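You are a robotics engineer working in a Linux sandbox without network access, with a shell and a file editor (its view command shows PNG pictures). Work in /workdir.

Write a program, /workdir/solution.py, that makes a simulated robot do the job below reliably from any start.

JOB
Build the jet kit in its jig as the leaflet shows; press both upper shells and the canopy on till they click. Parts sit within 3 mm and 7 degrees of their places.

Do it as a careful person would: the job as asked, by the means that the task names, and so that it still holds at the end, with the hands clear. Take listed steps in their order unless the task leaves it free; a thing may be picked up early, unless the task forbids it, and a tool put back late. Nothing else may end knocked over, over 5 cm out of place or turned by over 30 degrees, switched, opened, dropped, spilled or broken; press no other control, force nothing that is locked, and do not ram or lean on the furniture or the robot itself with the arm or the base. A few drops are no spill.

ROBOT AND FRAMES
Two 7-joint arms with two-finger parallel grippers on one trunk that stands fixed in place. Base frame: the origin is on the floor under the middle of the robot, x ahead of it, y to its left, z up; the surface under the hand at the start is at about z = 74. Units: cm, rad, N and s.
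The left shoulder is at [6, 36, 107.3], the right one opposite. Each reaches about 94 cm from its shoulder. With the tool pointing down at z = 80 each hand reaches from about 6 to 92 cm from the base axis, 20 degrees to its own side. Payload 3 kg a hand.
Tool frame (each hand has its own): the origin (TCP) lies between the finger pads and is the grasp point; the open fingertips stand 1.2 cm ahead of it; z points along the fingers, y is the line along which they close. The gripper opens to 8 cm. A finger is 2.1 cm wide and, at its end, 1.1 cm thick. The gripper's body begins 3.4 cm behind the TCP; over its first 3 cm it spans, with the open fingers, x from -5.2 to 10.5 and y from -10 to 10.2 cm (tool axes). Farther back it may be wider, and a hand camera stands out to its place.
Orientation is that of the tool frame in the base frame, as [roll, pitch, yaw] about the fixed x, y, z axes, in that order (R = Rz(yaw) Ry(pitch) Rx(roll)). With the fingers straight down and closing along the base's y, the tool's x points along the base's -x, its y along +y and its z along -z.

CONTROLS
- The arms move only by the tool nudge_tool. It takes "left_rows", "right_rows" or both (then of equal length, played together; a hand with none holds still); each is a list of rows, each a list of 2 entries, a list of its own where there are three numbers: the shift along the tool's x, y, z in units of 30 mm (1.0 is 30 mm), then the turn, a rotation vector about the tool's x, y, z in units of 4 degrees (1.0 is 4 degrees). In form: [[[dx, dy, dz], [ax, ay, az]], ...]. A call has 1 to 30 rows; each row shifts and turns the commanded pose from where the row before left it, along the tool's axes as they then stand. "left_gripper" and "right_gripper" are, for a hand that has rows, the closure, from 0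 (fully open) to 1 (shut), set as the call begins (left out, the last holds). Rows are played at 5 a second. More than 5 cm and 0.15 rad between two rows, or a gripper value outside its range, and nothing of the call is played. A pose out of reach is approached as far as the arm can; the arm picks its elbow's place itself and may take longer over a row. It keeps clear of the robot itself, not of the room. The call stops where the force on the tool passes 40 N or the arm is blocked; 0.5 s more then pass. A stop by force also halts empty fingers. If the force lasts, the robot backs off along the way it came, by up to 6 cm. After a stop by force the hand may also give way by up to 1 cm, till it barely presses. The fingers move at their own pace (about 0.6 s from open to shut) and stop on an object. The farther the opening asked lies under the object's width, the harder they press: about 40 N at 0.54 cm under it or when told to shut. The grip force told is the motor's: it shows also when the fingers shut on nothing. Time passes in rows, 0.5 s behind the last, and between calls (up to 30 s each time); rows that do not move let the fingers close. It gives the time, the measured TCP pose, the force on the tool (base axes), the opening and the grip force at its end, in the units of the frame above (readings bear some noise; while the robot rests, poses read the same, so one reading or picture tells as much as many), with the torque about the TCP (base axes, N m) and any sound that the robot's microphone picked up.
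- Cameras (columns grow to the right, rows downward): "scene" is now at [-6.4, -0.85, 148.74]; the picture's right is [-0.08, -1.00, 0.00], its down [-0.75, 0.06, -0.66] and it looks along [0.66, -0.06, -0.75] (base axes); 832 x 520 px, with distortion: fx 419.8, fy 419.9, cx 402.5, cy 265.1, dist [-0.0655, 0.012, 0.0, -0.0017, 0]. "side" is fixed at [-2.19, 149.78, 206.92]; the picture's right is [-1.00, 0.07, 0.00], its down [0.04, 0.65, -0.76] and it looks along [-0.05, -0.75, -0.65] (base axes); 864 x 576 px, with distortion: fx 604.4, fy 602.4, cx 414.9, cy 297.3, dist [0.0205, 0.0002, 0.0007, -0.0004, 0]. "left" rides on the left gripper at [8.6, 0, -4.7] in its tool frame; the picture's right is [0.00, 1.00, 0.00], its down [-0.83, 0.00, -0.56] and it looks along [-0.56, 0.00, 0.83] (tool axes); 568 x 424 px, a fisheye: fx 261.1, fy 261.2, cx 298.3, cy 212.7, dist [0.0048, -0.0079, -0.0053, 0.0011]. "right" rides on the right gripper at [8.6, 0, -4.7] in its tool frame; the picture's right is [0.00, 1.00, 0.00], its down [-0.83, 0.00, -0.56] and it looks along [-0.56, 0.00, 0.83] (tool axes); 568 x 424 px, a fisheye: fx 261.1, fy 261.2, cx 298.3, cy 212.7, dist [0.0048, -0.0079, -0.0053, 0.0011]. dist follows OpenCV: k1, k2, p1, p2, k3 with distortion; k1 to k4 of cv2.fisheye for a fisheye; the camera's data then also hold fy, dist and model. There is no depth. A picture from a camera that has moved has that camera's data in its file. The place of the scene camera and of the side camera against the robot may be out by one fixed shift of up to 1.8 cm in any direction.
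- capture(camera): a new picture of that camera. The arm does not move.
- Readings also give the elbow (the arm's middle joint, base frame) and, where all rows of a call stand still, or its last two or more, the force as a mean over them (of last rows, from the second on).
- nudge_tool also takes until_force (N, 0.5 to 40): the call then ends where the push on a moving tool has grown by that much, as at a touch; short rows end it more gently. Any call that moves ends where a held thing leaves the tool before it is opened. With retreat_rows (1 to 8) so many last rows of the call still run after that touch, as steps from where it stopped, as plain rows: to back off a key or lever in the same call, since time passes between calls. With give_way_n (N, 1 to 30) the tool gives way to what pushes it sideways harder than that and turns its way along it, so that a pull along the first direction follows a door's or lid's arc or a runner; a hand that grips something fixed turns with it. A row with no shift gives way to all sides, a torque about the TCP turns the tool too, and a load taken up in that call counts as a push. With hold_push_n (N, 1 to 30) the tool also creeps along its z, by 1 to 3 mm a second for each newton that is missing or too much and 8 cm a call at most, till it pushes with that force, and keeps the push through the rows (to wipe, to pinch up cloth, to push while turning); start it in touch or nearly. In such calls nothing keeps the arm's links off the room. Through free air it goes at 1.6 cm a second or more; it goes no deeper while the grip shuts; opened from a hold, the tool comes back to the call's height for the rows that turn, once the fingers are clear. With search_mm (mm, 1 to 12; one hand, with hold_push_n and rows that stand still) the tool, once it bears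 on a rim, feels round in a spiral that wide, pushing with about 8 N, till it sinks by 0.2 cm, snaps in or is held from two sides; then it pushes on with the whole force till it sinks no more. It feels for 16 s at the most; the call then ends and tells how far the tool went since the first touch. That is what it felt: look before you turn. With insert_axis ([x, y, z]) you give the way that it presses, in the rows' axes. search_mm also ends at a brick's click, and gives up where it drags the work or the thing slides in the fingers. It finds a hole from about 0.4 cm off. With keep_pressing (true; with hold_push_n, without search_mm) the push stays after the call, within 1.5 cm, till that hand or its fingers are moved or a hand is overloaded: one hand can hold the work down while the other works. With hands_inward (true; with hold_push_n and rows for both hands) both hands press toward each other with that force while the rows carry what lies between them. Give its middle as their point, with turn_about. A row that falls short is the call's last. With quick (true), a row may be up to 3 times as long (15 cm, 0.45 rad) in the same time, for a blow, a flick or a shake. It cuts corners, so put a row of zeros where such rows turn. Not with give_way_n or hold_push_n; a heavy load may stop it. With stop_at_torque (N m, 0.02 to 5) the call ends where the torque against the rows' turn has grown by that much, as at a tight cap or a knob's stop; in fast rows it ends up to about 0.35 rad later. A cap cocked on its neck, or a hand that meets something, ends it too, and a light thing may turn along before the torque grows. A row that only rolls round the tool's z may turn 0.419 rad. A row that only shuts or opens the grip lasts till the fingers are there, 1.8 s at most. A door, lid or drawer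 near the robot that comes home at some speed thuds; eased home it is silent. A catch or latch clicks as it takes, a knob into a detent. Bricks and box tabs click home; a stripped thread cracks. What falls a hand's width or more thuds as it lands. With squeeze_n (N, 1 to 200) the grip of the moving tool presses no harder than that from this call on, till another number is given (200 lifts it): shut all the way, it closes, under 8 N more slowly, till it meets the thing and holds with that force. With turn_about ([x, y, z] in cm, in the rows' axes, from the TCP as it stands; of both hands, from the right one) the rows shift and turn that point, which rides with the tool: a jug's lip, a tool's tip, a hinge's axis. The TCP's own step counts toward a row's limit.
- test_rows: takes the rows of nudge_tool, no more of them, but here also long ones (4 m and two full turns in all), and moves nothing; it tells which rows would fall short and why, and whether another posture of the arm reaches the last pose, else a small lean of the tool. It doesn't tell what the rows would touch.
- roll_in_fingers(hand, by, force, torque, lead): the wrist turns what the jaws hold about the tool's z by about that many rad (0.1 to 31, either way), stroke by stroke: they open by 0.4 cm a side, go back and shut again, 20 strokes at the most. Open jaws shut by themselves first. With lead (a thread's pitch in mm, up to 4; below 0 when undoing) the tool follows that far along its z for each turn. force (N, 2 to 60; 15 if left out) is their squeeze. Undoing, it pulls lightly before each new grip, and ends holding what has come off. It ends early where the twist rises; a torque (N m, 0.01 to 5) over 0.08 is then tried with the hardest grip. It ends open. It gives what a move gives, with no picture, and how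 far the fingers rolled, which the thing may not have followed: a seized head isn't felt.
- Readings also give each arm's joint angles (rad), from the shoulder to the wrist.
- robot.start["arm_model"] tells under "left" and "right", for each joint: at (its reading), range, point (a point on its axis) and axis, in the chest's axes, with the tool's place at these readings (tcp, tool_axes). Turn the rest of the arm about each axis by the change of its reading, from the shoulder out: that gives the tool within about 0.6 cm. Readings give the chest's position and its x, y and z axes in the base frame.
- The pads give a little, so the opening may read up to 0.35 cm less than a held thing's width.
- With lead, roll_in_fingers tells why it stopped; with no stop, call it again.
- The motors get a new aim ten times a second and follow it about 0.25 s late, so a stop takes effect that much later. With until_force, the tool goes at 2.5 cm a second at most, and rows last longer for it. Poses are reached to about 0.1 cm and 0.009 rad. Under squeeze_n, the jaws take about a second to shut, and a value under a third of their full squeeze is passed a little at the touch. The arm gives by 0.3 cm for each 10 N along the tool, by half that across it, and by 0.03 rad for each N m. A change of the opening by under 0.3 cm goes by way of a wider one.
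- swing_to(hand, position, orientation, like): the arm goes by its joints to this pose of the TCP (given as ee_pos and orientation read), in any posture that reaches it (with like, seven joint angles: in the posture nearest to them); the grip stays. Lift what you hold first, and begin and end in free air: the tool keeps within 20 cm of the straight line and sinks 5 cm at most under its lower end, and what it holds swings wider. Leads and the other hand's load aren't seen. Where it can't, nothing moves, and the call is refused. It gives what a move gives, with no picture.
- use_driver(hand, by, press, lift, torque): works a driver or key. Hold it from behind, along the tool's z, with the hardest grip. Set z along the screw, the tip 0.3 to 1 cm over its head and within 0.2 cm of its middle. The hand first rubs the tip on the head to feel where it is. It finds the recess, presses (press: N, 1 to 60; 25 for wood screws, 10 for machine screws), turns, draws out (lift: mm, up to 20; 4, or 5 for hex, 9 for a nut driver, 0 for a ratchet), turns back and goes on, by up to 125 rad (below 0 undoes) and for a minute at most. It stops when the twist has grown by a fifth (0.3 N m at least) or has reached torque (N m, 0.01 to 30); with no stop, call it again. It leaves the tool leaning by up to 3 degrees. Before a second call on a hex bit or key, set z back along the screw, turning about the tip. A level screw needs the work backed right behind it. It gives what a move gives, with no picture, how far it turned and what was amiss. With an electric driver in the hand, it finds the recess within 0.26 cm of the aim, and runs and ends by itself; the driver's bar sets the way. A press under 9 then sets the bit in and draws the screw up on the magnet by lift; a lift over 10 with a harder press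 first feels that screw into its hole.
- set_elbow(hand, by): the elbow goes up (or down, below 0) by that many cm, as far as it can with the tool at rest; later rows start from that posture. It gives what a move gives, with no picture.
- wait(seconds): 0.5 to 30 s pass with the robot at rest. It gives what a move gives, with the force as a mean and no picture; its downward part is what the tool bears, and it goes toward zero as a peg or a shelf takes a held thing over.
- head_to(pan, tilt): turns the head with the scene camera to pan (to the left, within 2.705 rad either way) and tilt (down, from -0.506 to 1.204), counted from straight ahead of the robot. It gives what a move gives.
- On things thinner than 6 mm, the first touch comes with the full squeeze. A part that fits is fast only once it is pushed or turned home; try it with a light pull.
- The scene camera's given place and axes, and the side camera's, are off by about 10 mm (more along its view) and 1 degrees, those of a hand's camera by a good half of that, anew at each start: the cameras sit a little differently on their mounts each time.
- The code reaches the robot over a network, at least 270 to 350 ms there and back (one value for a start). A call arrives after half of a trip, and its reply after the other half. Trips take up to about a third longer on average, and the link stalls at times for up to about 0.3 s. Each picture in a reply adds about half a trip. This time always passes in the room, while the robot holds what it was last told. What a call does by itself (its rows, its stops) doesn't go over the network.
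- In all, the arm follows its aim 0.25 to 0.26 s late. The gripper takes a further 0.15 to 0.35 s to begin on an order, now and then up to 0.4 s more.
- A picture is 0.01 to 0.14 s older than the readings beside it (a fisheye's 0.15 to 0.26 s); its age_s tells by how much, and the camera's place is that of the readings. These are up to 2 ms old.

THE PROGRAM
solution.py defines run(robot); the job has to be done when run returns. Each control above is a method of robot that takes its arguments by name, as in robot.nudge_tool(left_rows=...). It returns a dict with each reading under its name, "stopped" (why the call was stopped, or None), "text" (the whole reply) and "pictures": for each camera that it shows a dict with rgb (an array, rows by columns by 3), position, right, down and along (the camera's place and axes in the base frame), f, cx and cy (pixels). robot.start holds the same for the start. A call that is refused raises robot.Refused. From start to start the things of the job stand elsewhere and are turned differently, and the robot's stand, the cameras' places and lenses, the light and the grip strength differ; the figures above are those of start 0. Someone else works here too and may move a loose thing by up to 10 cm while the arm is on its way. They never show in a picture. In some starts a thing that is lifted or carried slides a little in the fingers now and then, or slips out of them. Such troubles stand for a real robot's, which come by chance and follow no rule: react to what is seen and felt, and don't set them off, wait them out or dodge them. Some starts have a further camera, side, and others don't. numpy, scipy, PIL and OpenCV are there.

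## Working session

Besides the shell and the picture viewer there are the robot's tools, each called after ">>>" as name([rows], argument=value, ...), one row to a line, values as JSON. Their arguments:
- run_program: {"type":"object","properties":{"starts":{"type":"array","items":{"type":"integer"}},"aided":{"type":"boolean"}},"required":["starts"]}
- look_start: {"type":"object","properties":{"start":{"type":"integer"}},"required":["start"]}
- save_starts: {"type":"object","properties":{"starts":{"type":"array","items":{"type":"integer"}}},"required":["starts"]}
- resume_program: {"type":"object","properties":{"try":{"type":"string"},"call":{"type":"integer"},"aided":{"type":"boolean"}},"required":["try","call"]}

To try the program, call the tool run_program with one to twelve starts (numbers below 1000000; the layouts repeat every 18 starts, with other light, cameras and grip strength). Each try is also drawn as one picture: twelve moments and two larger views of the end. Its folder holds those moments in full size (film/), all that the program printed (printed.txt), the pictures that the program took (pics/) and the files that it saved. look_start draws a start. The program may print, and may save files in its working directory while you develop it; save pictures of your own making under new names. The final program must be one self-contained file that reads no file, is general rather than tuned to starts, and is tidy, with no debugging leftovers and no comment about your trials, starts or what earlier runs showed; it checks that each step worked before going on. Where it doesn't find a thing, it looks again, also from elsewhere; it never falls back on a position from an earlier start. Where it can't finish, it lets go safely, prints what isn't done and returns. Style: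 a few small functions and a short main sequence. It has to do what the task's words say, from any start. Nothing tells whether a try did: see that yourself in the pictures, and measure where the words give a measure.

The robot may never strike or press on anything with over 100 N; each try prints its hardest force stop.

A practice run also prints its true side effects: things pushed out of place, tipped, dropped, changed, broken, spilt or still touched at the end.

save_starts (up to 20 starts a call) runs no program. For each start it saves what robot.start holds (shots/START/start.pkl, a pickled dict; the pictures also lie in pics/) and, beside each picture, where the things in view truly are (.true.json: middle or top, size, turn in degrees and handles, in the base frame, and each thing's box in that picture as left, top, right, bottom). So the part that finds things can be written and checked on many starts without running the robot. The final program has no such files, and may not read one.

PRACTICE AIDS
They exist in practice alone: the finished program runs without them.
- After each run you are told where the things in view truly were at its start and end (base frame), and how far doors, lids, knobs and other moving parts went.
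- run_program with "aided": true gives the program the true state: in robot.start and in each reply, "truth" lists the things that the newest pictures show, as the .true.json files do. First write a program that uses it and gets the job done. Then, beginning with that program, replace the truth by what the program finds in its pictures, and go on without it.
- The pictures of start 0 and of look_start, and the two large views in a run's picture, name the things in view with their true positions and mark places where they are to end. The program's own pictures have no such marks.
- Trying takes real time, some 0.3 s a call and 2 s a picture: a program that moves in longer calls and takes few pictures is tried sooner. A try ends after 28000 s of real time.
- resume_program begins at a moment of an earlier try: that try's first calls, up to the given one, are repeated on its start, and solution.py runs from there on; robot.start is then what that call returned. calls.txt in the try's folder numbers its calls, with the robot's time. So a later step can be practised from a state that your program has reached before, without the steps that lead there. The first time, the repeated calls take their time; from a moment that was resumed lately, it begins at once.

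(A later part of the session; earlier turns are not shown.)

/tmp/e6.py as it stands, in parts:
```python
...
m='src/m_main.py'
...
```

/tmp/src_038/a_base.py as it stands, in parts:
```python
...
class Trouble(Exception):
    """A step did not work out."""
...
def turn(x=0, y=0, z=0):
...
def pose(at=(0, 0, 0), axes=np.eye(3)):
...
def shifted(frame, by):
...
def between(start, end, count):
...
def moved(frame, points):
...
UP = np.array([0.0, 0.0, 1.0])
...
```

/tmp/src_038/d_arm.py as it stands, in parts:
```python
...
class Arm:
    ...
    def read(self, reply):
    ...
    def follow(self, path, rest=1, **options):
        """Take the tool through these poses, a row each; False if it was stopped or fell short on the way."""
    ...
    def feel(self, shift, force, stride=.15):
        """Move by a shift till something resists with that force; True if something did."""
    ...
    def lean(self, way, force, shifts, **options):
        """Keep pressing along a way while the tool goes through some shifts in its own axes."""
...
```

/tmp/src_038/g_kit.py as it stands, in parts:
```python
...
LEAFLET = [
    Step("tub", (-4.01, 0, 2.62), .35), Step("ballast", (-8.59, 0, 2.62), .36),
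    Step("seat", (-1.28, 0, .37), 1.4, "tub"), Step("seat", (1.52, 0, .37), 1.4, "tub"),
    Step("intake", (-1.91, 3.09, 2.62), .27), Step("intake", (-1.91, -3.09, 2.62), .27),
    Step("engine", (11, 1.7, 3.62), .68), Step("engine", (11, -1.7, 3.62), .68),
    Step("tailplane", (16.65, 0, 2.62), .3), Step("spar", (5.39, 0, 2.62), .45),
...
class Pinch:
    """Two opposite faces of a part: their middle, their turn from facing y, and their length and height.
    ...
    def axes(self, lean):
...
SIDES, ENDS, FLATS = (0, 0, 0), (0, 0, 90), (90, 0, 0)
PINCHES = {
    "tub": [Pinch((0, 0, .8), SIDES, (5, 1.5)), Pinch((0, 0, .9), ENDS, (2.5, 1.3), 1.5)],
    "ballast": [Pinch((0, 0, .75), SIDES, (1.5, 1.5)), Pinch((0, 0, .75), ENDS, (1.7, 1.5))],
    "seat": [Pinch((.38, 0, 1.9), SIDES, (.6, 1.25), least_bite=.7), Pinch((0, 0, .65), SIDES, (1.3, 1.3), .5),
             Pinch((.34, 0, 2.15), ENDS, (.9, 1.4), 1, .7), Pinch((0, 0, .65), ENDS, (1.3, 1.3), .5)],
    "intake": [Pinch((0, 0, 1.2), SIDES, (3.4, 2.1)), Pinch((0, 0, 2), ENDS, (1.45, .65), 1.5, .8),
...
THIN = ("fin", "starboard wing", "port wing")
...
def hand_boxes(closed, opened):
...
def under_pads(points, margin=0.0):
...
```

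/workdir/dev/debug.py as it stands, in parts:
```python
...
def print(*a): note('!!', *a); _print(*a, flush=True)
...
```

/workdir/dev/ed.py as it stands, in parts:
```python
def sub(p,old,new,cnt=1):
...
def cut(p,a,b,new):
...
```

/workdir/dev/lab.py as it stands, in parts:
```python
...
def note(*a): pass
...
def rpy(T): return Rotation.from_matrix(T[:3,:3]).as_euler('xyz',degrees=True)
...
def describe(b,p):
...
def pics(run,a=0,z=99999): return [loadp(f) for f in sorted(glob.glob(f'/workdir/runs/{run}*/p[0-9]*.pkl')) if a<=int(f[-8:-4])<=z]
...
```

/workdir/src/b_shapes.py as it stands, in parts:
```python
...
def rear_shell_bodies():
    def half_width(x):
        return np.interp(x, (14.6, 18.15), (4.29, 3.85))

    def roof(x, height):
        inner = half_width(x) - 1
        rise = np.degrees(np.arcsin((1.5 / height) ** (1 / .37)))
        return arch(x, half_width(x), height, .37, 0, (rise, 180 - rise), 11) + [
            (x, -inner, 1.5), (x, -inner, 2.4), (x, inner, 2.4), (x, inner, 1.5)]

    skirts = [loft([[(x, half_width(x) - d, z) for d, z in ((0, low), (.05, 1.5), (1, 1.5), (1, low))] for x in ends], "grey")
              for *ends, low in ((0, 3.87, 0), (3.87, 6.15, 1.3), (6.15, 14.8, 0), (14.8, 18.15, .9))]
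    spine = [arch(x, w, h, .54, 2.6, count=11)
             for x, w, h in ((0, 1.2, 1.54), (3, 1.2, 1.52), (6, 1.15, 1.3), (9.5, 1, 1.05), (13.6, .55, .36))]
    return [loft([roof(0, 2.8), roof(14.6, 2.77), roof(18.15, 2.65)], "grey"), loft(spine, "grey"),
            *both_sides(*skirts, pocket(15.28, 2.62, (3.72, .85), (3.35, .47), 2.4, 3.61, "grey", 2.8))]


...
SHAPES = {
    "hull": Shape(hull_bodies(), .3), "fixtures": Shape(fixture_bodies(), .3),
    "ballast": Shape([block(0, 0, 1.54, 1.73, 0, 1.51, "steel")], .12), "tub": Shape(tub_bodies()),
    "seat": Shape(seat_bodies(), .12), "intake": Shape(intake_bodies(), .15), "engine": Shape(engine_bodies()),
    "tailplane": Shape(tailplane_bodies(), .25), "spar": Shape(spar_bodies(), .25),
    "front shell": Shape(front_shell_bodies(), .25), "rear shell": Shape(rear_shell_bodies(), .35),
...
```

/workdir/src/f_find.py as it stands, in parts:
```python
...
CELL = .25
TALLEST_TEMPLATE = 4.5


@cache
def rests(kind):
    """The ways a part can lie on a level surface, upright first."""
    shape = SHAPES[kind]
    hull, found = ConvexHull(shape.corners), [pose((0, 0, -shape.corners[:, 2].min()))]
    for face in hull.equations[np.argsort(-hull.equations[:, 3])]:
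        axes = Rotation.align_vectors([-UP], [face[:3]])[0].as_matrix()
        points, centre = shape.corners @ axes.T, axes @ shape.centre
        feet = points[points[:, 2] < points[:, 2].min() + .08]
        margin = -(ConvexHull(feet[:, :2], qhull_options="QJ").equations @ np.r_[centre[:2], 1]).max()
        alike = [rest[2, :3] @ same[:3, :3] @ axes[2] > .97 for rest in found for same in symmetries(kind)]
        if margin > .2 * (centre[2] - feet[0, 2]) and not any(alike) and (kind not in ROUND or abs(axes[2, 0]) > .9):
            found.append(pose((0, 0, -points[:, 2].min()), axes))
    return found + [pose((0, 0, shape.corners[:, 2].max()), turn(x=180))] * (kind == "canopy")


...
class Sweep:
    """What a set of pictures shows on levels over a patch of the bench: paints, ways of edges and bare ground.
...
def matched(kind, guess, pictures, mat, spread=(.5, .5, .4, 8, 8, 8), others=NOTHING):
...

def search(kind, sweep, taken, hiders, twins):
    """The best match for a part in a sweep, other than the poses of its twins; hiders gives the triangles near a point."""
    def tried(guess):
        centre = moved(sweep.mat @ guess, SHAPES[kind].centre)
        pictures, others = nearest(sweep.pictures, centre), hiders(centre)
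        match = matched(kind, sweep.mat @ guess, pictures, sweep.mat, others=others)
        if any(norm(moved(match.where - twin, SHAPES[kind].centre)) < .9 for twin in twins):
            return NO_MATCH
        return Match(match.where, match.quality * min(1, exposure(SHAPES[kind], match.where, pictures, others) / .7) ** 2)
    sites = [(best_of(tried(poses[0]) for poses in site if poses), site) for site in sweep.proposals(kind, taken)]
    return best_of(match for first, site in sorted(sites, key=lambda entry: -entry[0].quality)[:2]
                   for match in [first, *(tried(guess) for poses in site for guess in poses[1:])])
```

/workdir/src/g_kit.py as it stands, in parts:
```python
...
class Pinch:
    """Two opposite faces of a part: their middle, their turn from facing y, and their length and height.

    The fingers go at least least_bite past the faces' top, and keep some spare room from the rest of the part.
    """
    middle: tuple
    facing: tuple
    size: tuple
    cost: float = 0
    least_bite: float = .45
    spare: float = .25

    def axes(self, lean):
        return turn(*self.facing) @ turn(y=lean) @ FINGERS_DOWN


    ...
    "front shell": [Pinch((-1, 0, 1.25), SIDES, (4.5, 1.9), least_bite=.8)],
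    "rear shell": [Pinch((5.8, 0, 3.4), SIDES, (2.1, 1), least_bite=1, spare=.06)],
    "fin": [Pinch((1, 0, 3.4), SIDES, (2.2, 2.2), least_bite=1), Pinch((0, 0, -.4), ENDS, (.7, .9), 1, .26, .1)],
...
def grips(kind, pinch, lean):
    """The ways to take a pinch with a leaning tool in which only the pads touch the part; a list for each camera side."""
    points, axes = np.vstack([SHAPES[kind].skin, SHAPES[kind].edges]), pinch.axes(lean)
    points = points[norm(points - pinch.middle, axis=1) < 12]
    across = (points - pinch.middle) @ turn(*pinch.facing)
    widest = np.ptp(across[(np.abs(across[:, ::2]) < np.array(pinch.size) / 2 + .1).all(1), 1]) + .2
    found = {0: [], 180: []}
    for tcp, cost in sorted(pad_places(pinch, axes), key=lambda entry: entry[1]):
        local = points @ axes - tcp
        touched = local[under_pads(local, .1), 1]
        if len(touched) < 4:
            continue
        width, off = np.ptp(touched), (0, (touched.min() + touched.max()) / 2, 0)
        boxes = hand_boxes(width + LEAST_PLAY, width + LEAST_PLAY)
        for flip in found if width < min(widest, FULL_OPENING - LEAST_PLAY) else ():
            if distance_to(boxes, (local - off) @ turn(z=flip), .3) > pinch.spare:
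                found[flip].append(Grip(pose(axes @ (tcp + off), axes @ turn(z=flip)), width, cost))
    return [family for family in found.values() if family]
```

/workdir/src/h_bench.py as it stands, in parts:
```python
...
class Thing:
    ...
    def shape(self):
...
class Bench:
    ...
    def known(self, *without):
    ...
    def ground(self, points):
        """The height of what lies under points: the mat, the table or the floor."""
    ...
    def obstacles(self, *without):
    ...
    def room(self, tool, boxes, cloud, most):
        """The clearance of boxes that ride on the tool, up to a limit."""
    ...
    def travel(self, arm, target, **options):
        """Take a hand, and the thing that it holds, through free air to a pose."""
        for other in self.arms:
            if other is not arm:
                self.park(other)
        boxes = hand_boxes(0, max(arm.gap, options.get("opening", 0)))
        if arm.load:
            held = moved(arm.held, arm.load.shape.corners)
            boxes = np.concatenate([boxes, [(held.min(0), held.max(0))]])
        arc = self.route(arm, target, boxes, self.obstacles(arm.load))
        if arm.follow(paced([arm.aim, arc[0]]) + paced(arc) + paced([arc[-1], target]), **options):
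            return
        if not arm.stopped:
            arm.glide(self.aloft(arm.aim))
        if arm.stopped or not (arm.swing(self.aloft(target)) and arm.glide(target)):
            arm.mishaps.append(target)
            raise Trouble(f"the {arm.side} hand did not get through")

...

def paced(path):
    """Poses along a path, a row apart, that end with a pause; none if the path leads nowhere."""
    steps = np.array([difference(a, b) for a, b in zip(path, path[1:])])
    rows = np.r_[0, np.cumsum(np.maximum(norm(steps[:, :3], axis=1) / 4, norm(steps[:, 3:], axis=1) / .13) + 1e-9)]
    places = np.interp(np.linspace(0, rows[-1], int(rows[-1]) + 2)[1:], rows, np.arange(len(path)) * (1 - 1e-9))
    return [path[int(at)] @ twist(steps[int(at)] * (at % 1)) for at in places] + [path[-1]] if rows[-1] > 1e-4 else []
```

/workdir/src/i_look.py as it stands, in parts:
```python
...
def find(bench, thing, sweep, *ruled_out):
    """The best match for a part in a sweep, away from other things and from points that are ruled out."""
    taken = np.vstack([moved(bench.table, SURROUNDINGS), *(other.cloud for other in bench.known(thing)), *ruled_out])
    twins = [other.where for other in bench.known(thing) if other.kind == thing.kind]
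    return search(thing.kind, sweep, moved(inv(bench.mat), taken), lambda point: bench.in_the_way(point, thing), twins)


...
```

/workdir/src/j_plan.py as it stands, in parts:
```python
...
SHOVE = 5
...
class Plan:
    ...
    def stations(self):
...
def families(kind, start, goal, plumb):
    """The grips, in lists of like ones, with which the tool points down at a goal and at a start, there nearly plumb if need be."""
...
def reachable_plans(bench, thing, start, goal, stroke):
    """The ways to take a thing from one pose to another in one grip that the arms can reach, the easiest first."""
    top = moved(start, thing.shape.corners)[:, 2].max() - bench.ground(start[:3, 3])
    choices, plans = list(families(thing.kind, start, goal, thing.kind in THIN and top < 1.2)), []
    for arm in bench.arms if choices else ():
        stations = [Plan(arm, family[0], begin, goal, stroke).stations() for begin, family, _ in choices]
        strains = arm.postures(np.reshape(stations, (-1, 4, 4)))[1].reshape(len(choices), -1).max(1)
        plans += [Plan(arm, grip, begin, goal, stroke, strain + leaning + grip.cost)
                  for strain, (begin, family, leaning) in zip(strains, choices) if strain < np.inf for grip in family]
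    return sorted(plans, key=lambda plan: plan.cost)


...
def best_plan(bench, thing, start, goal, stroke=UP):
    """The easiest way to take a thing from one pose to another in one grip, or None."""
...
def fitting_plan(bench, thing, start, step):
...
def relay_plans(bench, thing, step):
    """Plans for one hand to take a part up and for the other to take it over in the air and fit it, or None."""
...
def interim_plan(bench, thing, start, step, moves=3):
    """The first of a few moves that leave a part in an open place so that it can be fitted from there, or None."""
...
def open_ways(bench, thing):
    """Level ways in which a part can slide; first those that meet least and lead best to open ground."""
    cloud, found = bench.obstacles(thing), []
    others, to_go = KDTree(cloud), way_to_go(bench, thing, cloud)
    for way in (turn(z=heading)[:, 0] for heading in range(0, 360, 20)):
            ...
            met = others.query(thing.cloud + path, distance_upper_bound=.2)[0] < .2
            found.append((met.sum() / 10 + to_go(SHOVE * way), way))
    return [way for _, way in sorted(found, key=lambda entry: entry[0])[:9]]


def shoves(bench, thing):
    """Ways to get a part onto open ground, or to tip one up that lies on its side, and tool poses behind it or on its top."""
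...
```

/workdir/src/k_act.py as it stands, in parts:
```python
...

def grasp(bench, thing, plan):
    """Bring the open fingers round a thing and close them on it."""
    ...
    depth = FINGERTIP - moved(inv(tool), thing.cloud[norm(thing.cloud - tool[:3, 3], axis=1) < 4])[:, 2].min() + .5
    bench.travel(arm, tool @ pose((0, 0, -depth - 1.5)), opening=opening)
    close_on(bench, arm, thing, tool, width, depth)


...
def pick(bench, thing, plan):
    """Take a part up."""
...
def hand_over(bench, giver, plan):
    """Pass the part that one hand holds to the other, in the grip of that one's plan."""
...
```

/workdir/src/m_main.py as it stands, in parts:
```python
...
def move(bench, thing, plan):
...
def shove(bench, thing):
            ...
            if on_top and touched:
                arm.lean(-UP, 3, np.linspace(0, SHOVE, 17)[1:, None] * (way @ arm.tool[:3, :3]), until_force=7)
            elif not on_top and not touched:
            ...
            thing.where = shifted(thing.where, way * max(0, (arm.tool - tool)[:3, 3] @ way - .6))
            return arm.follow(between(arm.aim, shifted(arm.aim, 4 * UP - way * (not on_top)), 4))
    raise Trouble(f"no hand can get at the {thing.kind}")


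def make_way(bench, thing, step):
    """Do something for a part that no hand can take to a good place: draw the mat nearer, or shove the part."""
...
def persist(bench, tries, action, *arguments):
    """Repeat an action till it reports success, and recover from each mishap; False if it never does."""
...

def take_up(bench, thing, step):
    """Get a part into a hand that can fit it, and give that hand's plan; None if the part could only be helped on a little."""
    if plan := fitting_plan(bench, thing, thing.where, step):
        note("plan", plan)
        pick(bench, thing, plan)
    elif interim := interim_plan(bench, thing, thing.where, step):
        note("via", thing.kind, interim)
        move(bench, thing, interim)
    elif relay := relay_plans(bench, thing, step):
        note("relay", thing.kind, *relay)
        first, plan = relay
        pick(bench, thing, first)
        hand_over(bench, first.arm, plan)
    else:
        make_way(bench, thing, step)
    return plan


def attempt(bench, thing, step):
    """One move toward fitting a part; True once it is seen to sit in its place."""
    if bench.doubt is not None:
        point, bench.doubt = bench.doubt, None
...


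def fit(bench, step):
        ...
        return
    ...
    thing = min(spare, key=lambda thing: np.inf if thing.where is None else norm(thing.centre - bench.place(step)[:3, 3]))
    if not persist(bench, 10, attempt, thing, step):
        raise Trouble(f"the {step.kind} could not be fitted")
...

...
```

View /workdir/v/a.png

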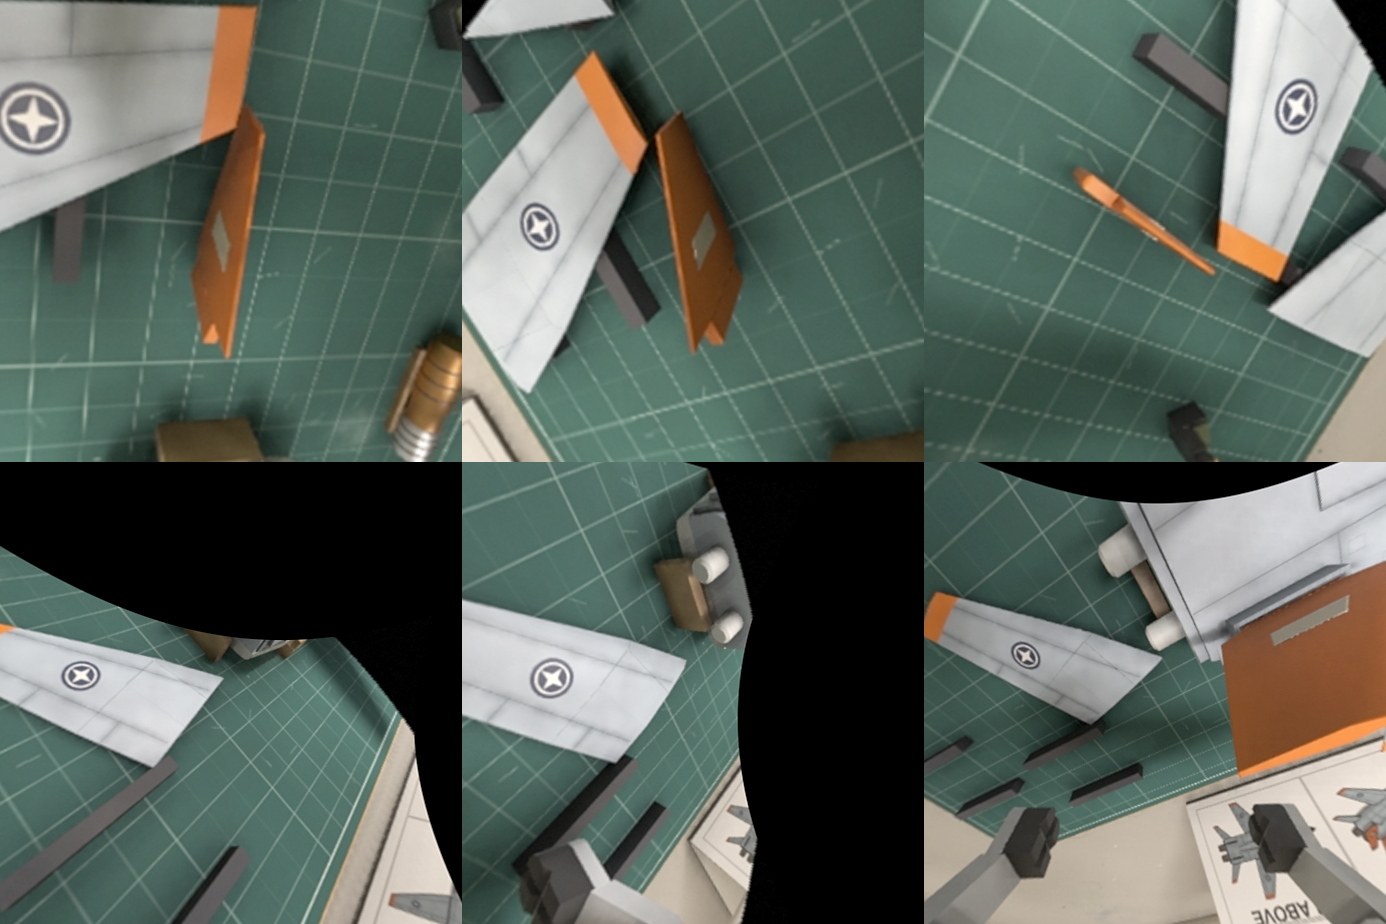

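```bash
cd /workdir; cat > /tmp/h1.py <<'E'
exec(open('/workdir/dev/lab.py').read())
p=pics('039_start139',529,534)[-1]; b=p.bench
for t in b.parts:
    if t.kind in('fin','port wing'): print(t.kind,bool(t.step),(inv(b.mat)@t.where)[:3,3],rpy(inv(b.mat)@t.where))
t=next(t for t in b.parts if t.kind=='port wing')
w=b.mat@pose((24,4.6,.7),(inv(b.mat)@t.where)[:3,:3])
pl=fitting_plan(b,t,t.where,LEAFLET[19]); print(pl and describe(b,pl))
if pl:
    T=pl.stations()[0]; print(T[:3,3],rpy(T)); cl=b.obstacles(t)
    for back in range(0,9): print(back,b.room(T@pose((0,0,-back)),hand_boxes(8,8),cl,2),b.room(shifted(T@pose((0,0,-3.5)),back*UP),hand_boxes(8,8),cl,2))
E
OMP_NUM_THREADS=1 python3 /tmp/h1.py; sed -n '/DROP fin/,/--- 19/p' runs/039_start139/notes.txt | grep -E "DROP|shove|plan|via|relay|=>|!!|FAIL" | cut -c1-200
```

```text
fin True [15.62  2.5   5.33] [ 0.01  0.01 -0.38]
fin True [15.53 -2.69  5.33] [ 0.    0.   -0.69]
port wing False [24.04  4.63  0.69] [ 1.31  2.85 15.49]
r w6.2 c4.5 lean8/5
[ 46.39 -11.97  76.65] [ 177.71    8.16 -145.9 ]
0 0.12381486751664861 0.1535562587154886
1 0.14394060609757142 0.014863433743448784
2 0.14714582363686057 0.0
3 0.15195364994582983 0.6891668905242114
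4 0.15515886748511898 1.6782586310939451
5 0.15996669379409534 2.0
6 0.3198442852134458 2.0
7 1.2434161428957433 2.0
8 2.0 2.0
234 DROP fin 4/14 (26.8 -4.7 11.5) 0.00
234 !! Trying again, as I let go.
272 relay fin left w3.1 tcp[-0.   -1.34 -0.4 ] lean2/45 c3.1 from[35.1 -8.5  0.2] right w0.4 tcp[1.  0.  3.8] lean0/0 c0.5 from[15.7 -2.7 17.3]
325 => OK fin TRUE[-0.05  0.01  0.06] dyaw-0 tilt0/0 cpu209 real944
337 plan left w6.3 tcp[1.58 4.23 0.8 ] lean0/0 c1.3 from[39.8  0.6  1.7]
373 => OK starboard wing TRUE[ 0.03  0.09 -0.26] dyaw0 tilt2/0 cpu217 real1074
```

```bash
cd /workdir; cat > /tmp/e2.py <<'E'
exec(open('/workdir/dev/ed.py').read())
sub('src/k_act.py','''    bench.travel(arm, tool @ pose((0, 0, -depth - 1.5)), opening=opening)
    close_on''','''    further = headway(bench, thing, tool @ pose((0, 0, -depth - 1.5)), hand_boxes(opening, opening))
    bench.travel(arm, tool @ pose((0, 0, -depth - 1.5 - further)), opening=opening)
    if further and arm.feel(further * tool[:3, 2], 5, .5):
        raise Trouble(f"the hand met something on its way to the {thing.kind}")
    close_on''')
sub('src/k_act.py','''def grasp(bench, thing, plan):''','''def headway(bench, thing, tool, boxes):
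    """How far back from a pose, along its axis, a hand can come straight down well clear of everything."""
    cloud = bench.obstacles(thing)
    return next((back for back in range(0, 10, 2) if all(
        bench.room(shifted(tool @ pose((0, 0, -back)), rise * UP), boxes, cloud, 1) > .6 for rise in range(9))), 10)


def grasp(bench, thing, plan):''')
sub('src/h_bench.py','paced(arc) + paced([arc[-1], target]), **options)','paced(arc) + paced([arc[-1], target], 2), **options)')
sub('src/h_bench.py','def paced(path):','def paced(path, stride=4):')
sub('src/h_bench.py','norm(steps[:, :3], axis=1) / 4,','norm(steps[:, :3], axis=1) / stride,')
sub('src/j_plan.py','''    top = moved(start, thing.shape.corners)[:, 2].max() - bench.ground(start[:3, 3])
    choices, plans = list(families(thing.kind, start, goal, thing.kind in THIN and top < 1.2)), []
''','''    middle = moved(start, PINCHES[thing.kind][0].middle)
    choices, plans = list(families(thing.kind, start, goal, thing.kind in THIN and middle[2] < bench.ground(middle) + 1)), []
''')
sub('src/m_main.py','''                arm.lean(-UP, 3, np.linspace(0, SHOVE, 17)[1:, None] * (way @ arm.tool[:3, :3]), until_force=7)''',
'''                arm.lean(-UP, 3, np.linspace(-2, SHOVE, 22).clip(0)[:, None] * (way @ arm.tool[:3, :3]), until_force=15)''')
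sub('src/m_main.py','''            return arm.follow(between(arm.aim, shifted(arm.aim, 4 * UP''','''            bench.doubt = thing.centre
            return arm.follow(between(arm.aim, shifted(arm.aim, 4 * UP''')
sub('src/m_main.py','persist(bench, 10, attempt','persist(bench, 14, attempt')
sub('src/j_plan.py','''    """Level ways in which a part can slide; first those that meet least and lead best to open ground."""''',
'''    """Level ways in which a part can slide; first those that meet least and lead to a grip, or at least to open ground."""''')
sub('src/j_plan.py','''            found.append((met.sum() / 10 + to_go(SHOVE * way), way))''','''            end = shifted(thing.where, SHOVE * way)
            found.append((met.sum() / 10 + to_go(SHOVE * way) + 25 * (not best_plan(bench, thing, end, end)), way))''')
sub('src/f_find.py','''def search(kind, sweep, taken, hiders, twins):
    """The best match for a part in a sweep, other than the poses of its twins; hiders gives the triangles near a point."""''',
'''def search(kind, sweep, taken, hiders, centres):
    """The best match for a part in a sweep, away from the centres of other things; hiders gives their triangles near a point."""''')
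sub('src/f_find.py','if any(norm(moved(match.where - twin, SHAPES[kind].centre)) < .9 for twin in twins):','if any(norm(moved(match.where, SHAPES[kind].centre) - other) < .8 for other in centres):')
sub('src/i_look.py','''    twins = [other.where for other in bench.known(thing) if other.kind == thing.kind]
''','''    centres = [other.centre for other in bench.known(thing, bench.fixtures)]
''')
sub('src/i_look.py','thing), twins)','thing), centres)')
sub('src/f_find.py','''    return found + [pose((0, 0, shape.corners[:, 2].max()), turn(x=180))] * (kind == "canopy")''',
'''    return found + [pose((0, 0, -(shape.corners @ axes[2]).min()), axes) for axes in SHAKY_RESTS.get(kind, [])]''')
sub('src/f_find.py','''TALLEST_TEMPLATE = 4.5
''','''TALLEST_TEMPLATE = 4.5
SHAKY_RESTS = {"canopy": [turn(x=180)], "fin": [turn(y=104), turn(y=-130)]}
''')
sub('src/g_kit.py','''    The fingers go at least least_bite past the faces' top, and keep some spare room from the rest of the part.
''','''    The fingers go at least least_bite past the faces' top, and keep some spare room from the rest of the part.
    Only what lies within the span of the middle comes between them.
''')
sub('src/g_kit.py','''    spare: float = .25
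''','''    spare: float = .25
    span: float = 12
''')
sub('src/g_kit.py','''least_bite=1, spare=.06)],''','''least_bite=1, spare=.06),
                   *(Pinch((8.7, y, .75), SIDES, (4, 1.5), 1, 1.1, .15, .8) for y in (-3.79, 3.79))],''')
sub('src/g_kit.py','touched = local[under_pads(local, .1), 1]','touched = local[under_pads(local, .1) & (np.abs(local[:, 1]) < pinch.span), 1]')
sub('src/b_shapes.py','(3.35, .47), 2.4, 3.61','(3.35, .47), 2.5, 3.61')
E
python3 /tmp/e2.py; cat > /tmp/h2.py <<'E'
exec(open('/workdir/dev/lab.py').read())
for r in rests('fin'):
    c=moved(r,SHAPES['fin'].corners); print(rpy(r),np.sort(c[:,2])[:4],c[:,2].max())
P=pics('039_start134',265,272); b=P[-1].bench; t=next(t for t in b.parts if t.kind=='fin' and not t.step)
t0=time.time(); m=find(b,t,Sweep(P,b.mat,np.array([(3,-10),(29+4,15.)]))); print(m.quality,moved(m.where,t.shape.centre),rpy(m.where),time.time()-t0)
P=pics('039_start134',273,278); m=matched('fin',m.where,P,b.mat); print(m.quality); t.where=m.where
p=fitting_plan(b,t,t.where,LEAFLET[12]) ; print('fit',p and describe(b,p))
p=interim_plan(b,t,t.where,LEAFLET[12]) ; print('interim',p and describe(b,p),time.time()-t0)
p=relay_plans(b,t,LEAFLET[12]); print('relay',p and [describe(b,q) for q in p],time.time()-t0)
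b=pics('039_start132',452,458)[-1].bench; t=next(t for t in b.parts if t.kind=='rear shell'); t0=time.time()
p=interim_plan(b,t,t.where,LEAFLET[11]) ; print('interim',p and describe(b,p),time.time()-t0)
p=relay_plans(b,t,LEAFLET[11]); print('relay',p and [describe(b,q) for q in p],time.time()-t0)
for run,n,k in (('039_start136',186,'rear shell'),('039_start139',465,'port wing'),('039_start129',494,'starboard wing')):
    b=pics(run,n,n+9)[0].bench; b0=pics(run,n-2,n)[-1].bench; t=next(t for t in b0.parts if t.kind==k); t0=time.time()
    print(k,moved(inv(b0.mat),t.centre),[(w@b0.mat[:3,:3]).round(1)[:2].tolist() for w in open_ways(b0,t)],time.time()-t0)
    print(next((w@b0.mat[:3,:3],len(T),top) for w,T,top in shoves(b0,t) if T))
E
OMP_NUM_THREADS=1 python3 /tmp/h2.py
```

```text
[0. 0. 0.] [0. 0. 0. 0.] 5.82
[88.15  0.    0.  ] [0. 0. 0. 0.] 0.4774935643022874
[-88.15   0.     0.  ] [0. 0. 0. 0.] 0.4774935643022894
[180.  76. 180.] [0.   0.77 0.77 1.61] 7.402593674911513
[180. -50. 180.] [0.   0.03 0.5  0.5 ] 3.998751993081065
0.17223009448598953 [ 66.89 -18.65  77.72] [ 1.99  0.51 88.5 ] 5.992429494857788
0.11372425786830936
fit r w0.4 c0.7 lean20/18
interim r w0.4 c0.5 lean4/0 9.158940315246582
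relay None 14.568363666534424
interim l w1.0 c1.6 lean13/16 33.590978145599365
relay ['l w1.0 c1.6 lean13/90', 'r w2.3 c0.7 lean0/0'] 36.21425104141235
rear shell [-1.64 15.14  2.83] [[0.3, -0.9], [-0.0, -1.0], [-0.3, -0.9], [1.0, 0.2], [0.9, 0.5], [0.9, -0.5], [-1.0, 0.2], [1.0, -0.2], [-0.9, 0.5]] 3.738473892211914
(array([ 0.34, -0.94,  0.  ]), 4, True)
port wing [26.56  0.83  0.99] [[0.9, -0.5], [1.0, -0.2], [0.6, -0.8], [0.3, -0.9], [0.0, -1.0], [-0.6, 0.8], [-0.9, 0.5], [-0.3, -0.9], [-0.3, 0.9]] 28.91214370727539
(array([ 0.87, -0.5 ,  0.  ]), 1, True)
starboard wing [39.7  13.81  0.51] [[0.6, 0.8], [0.3, 0.9], [0.9, 0.5], [-0.0, 1.0], [1.0, 0.2], [1.0, -0.2], [-0.3, 0.9], [0.9, -0.5], [0.6, -0.8]] 8.030863761901855
(array([0.64, 0.77, 0.  ]), 4, True)
```

```bash
cd /workdir; cat > /tmp/e3.py <<'E'
exec(open('/workdir/dev/ed.py').read())
sub('src/f_find.py','turn(y=104)','turn(y=76)')
cut('src/m_main.py','def take_up(','def attempt(','''def take_up(bench, thing, step):
    """Get a part into a hand that can fit it, and give that hand's plan; None if the part could only be helped on a little."""
    if plan := fitting_plan(bench, thing, thing.where, step):
        note("plan", plan)
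        pick(bench, thing, plan)
        return plan
    relay = relay_plans(bench, thing, step) if thing.where[2, 2] < -.5 else None
    if not relay and (interim := interim_plan(bench, thing, thing.where, step)):
        note("via", thing.kind, interim)
        move(bench, thing, interim)
    elif relay := relay or relay_plans(bench, thing, step):
        note("relay", thing.kind, *relay)
        first, plan = relay
        pick(bench, thing, first)
        hand_over(bench, first.arm, plan)
    else:
        make_way(bench, thing, step)
    return plan


''')
E
python3 /tmp/e3.py; grep -n -A3 "^def attempt" src/m_main.py; sed -i '/^b=pics(.039_start132/,$d' /tmp/h2.py;  OMP_NUM_THREADS=1 python3 /tmp/h2.py
./mk.sh
```

```text
146:def attempt(bench, thing, step):
147-    """One move toward fitting a part; True once it is seen to sit in its place."""
148-    if bench.doubt is not None:
149-        point, bench.doubt = bench.doubt, None
[0. 0. 0.] [0. 0. 0. 0.] 5.82
[88.15  0.    0.  ] [0. 0. 0. 0.] 0.4774935643022874
[-88.15   0.     0.  ] [0. 0. 0. 0.] 0.4774935643022894
[ 0. 76.  0.] [0.   0.03 0.8  0.8 ] 5.0649436911607015
[180. -50. 180.] [0.   0.03 0.5  0.5 ] 3.998751993081065
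0.31244493606481544 [ 66.94 -19.38  76.92] [ -1.4   75.62 -99.2 ] 4.640397787094116
0.2690008653084384
fit r w0.4 c1.3 lean28/48
interim r w0.4 c1.2 lean28/48 9.615491390228271
relay ['l w0.4 c1.1 lean26/70', 'r w0.3 c1.6 lean24/24'] 14.691988945007324
```

```bash
cd /workdir; ls; wc -l src/*.py solution.py; cat mk.sh
```

```text
dev
lg
mk.sh
pics
runs
shots
solution.py
src
start0
v
    85 src/a_base.py
   291 src/b_shapes.py
   217 src/c_pic.py
   149 src/d_arm.py
    65 src/e_fit.py
   222 src/f_find.py
   141 src/g_kit.py
   215 src/h_bench.py
   300 src/i_look.py
   256 src/j_plan.py
   272 src/k_act.py
   224 src/m_main.py
  2531 solution.py
  4968 total
#!/bin/bash
# mk.sh [stop_at] [resume.pkl]
cd /workdir; cat src/[a-z]_*.py dev/debug.py > solution.py; echo "STOP_AT, RESUME = ${1:-99}, '${2:-}'" >> solution.py; python3 -c "import ast;ast.parse(open('solution.py').read())"
```

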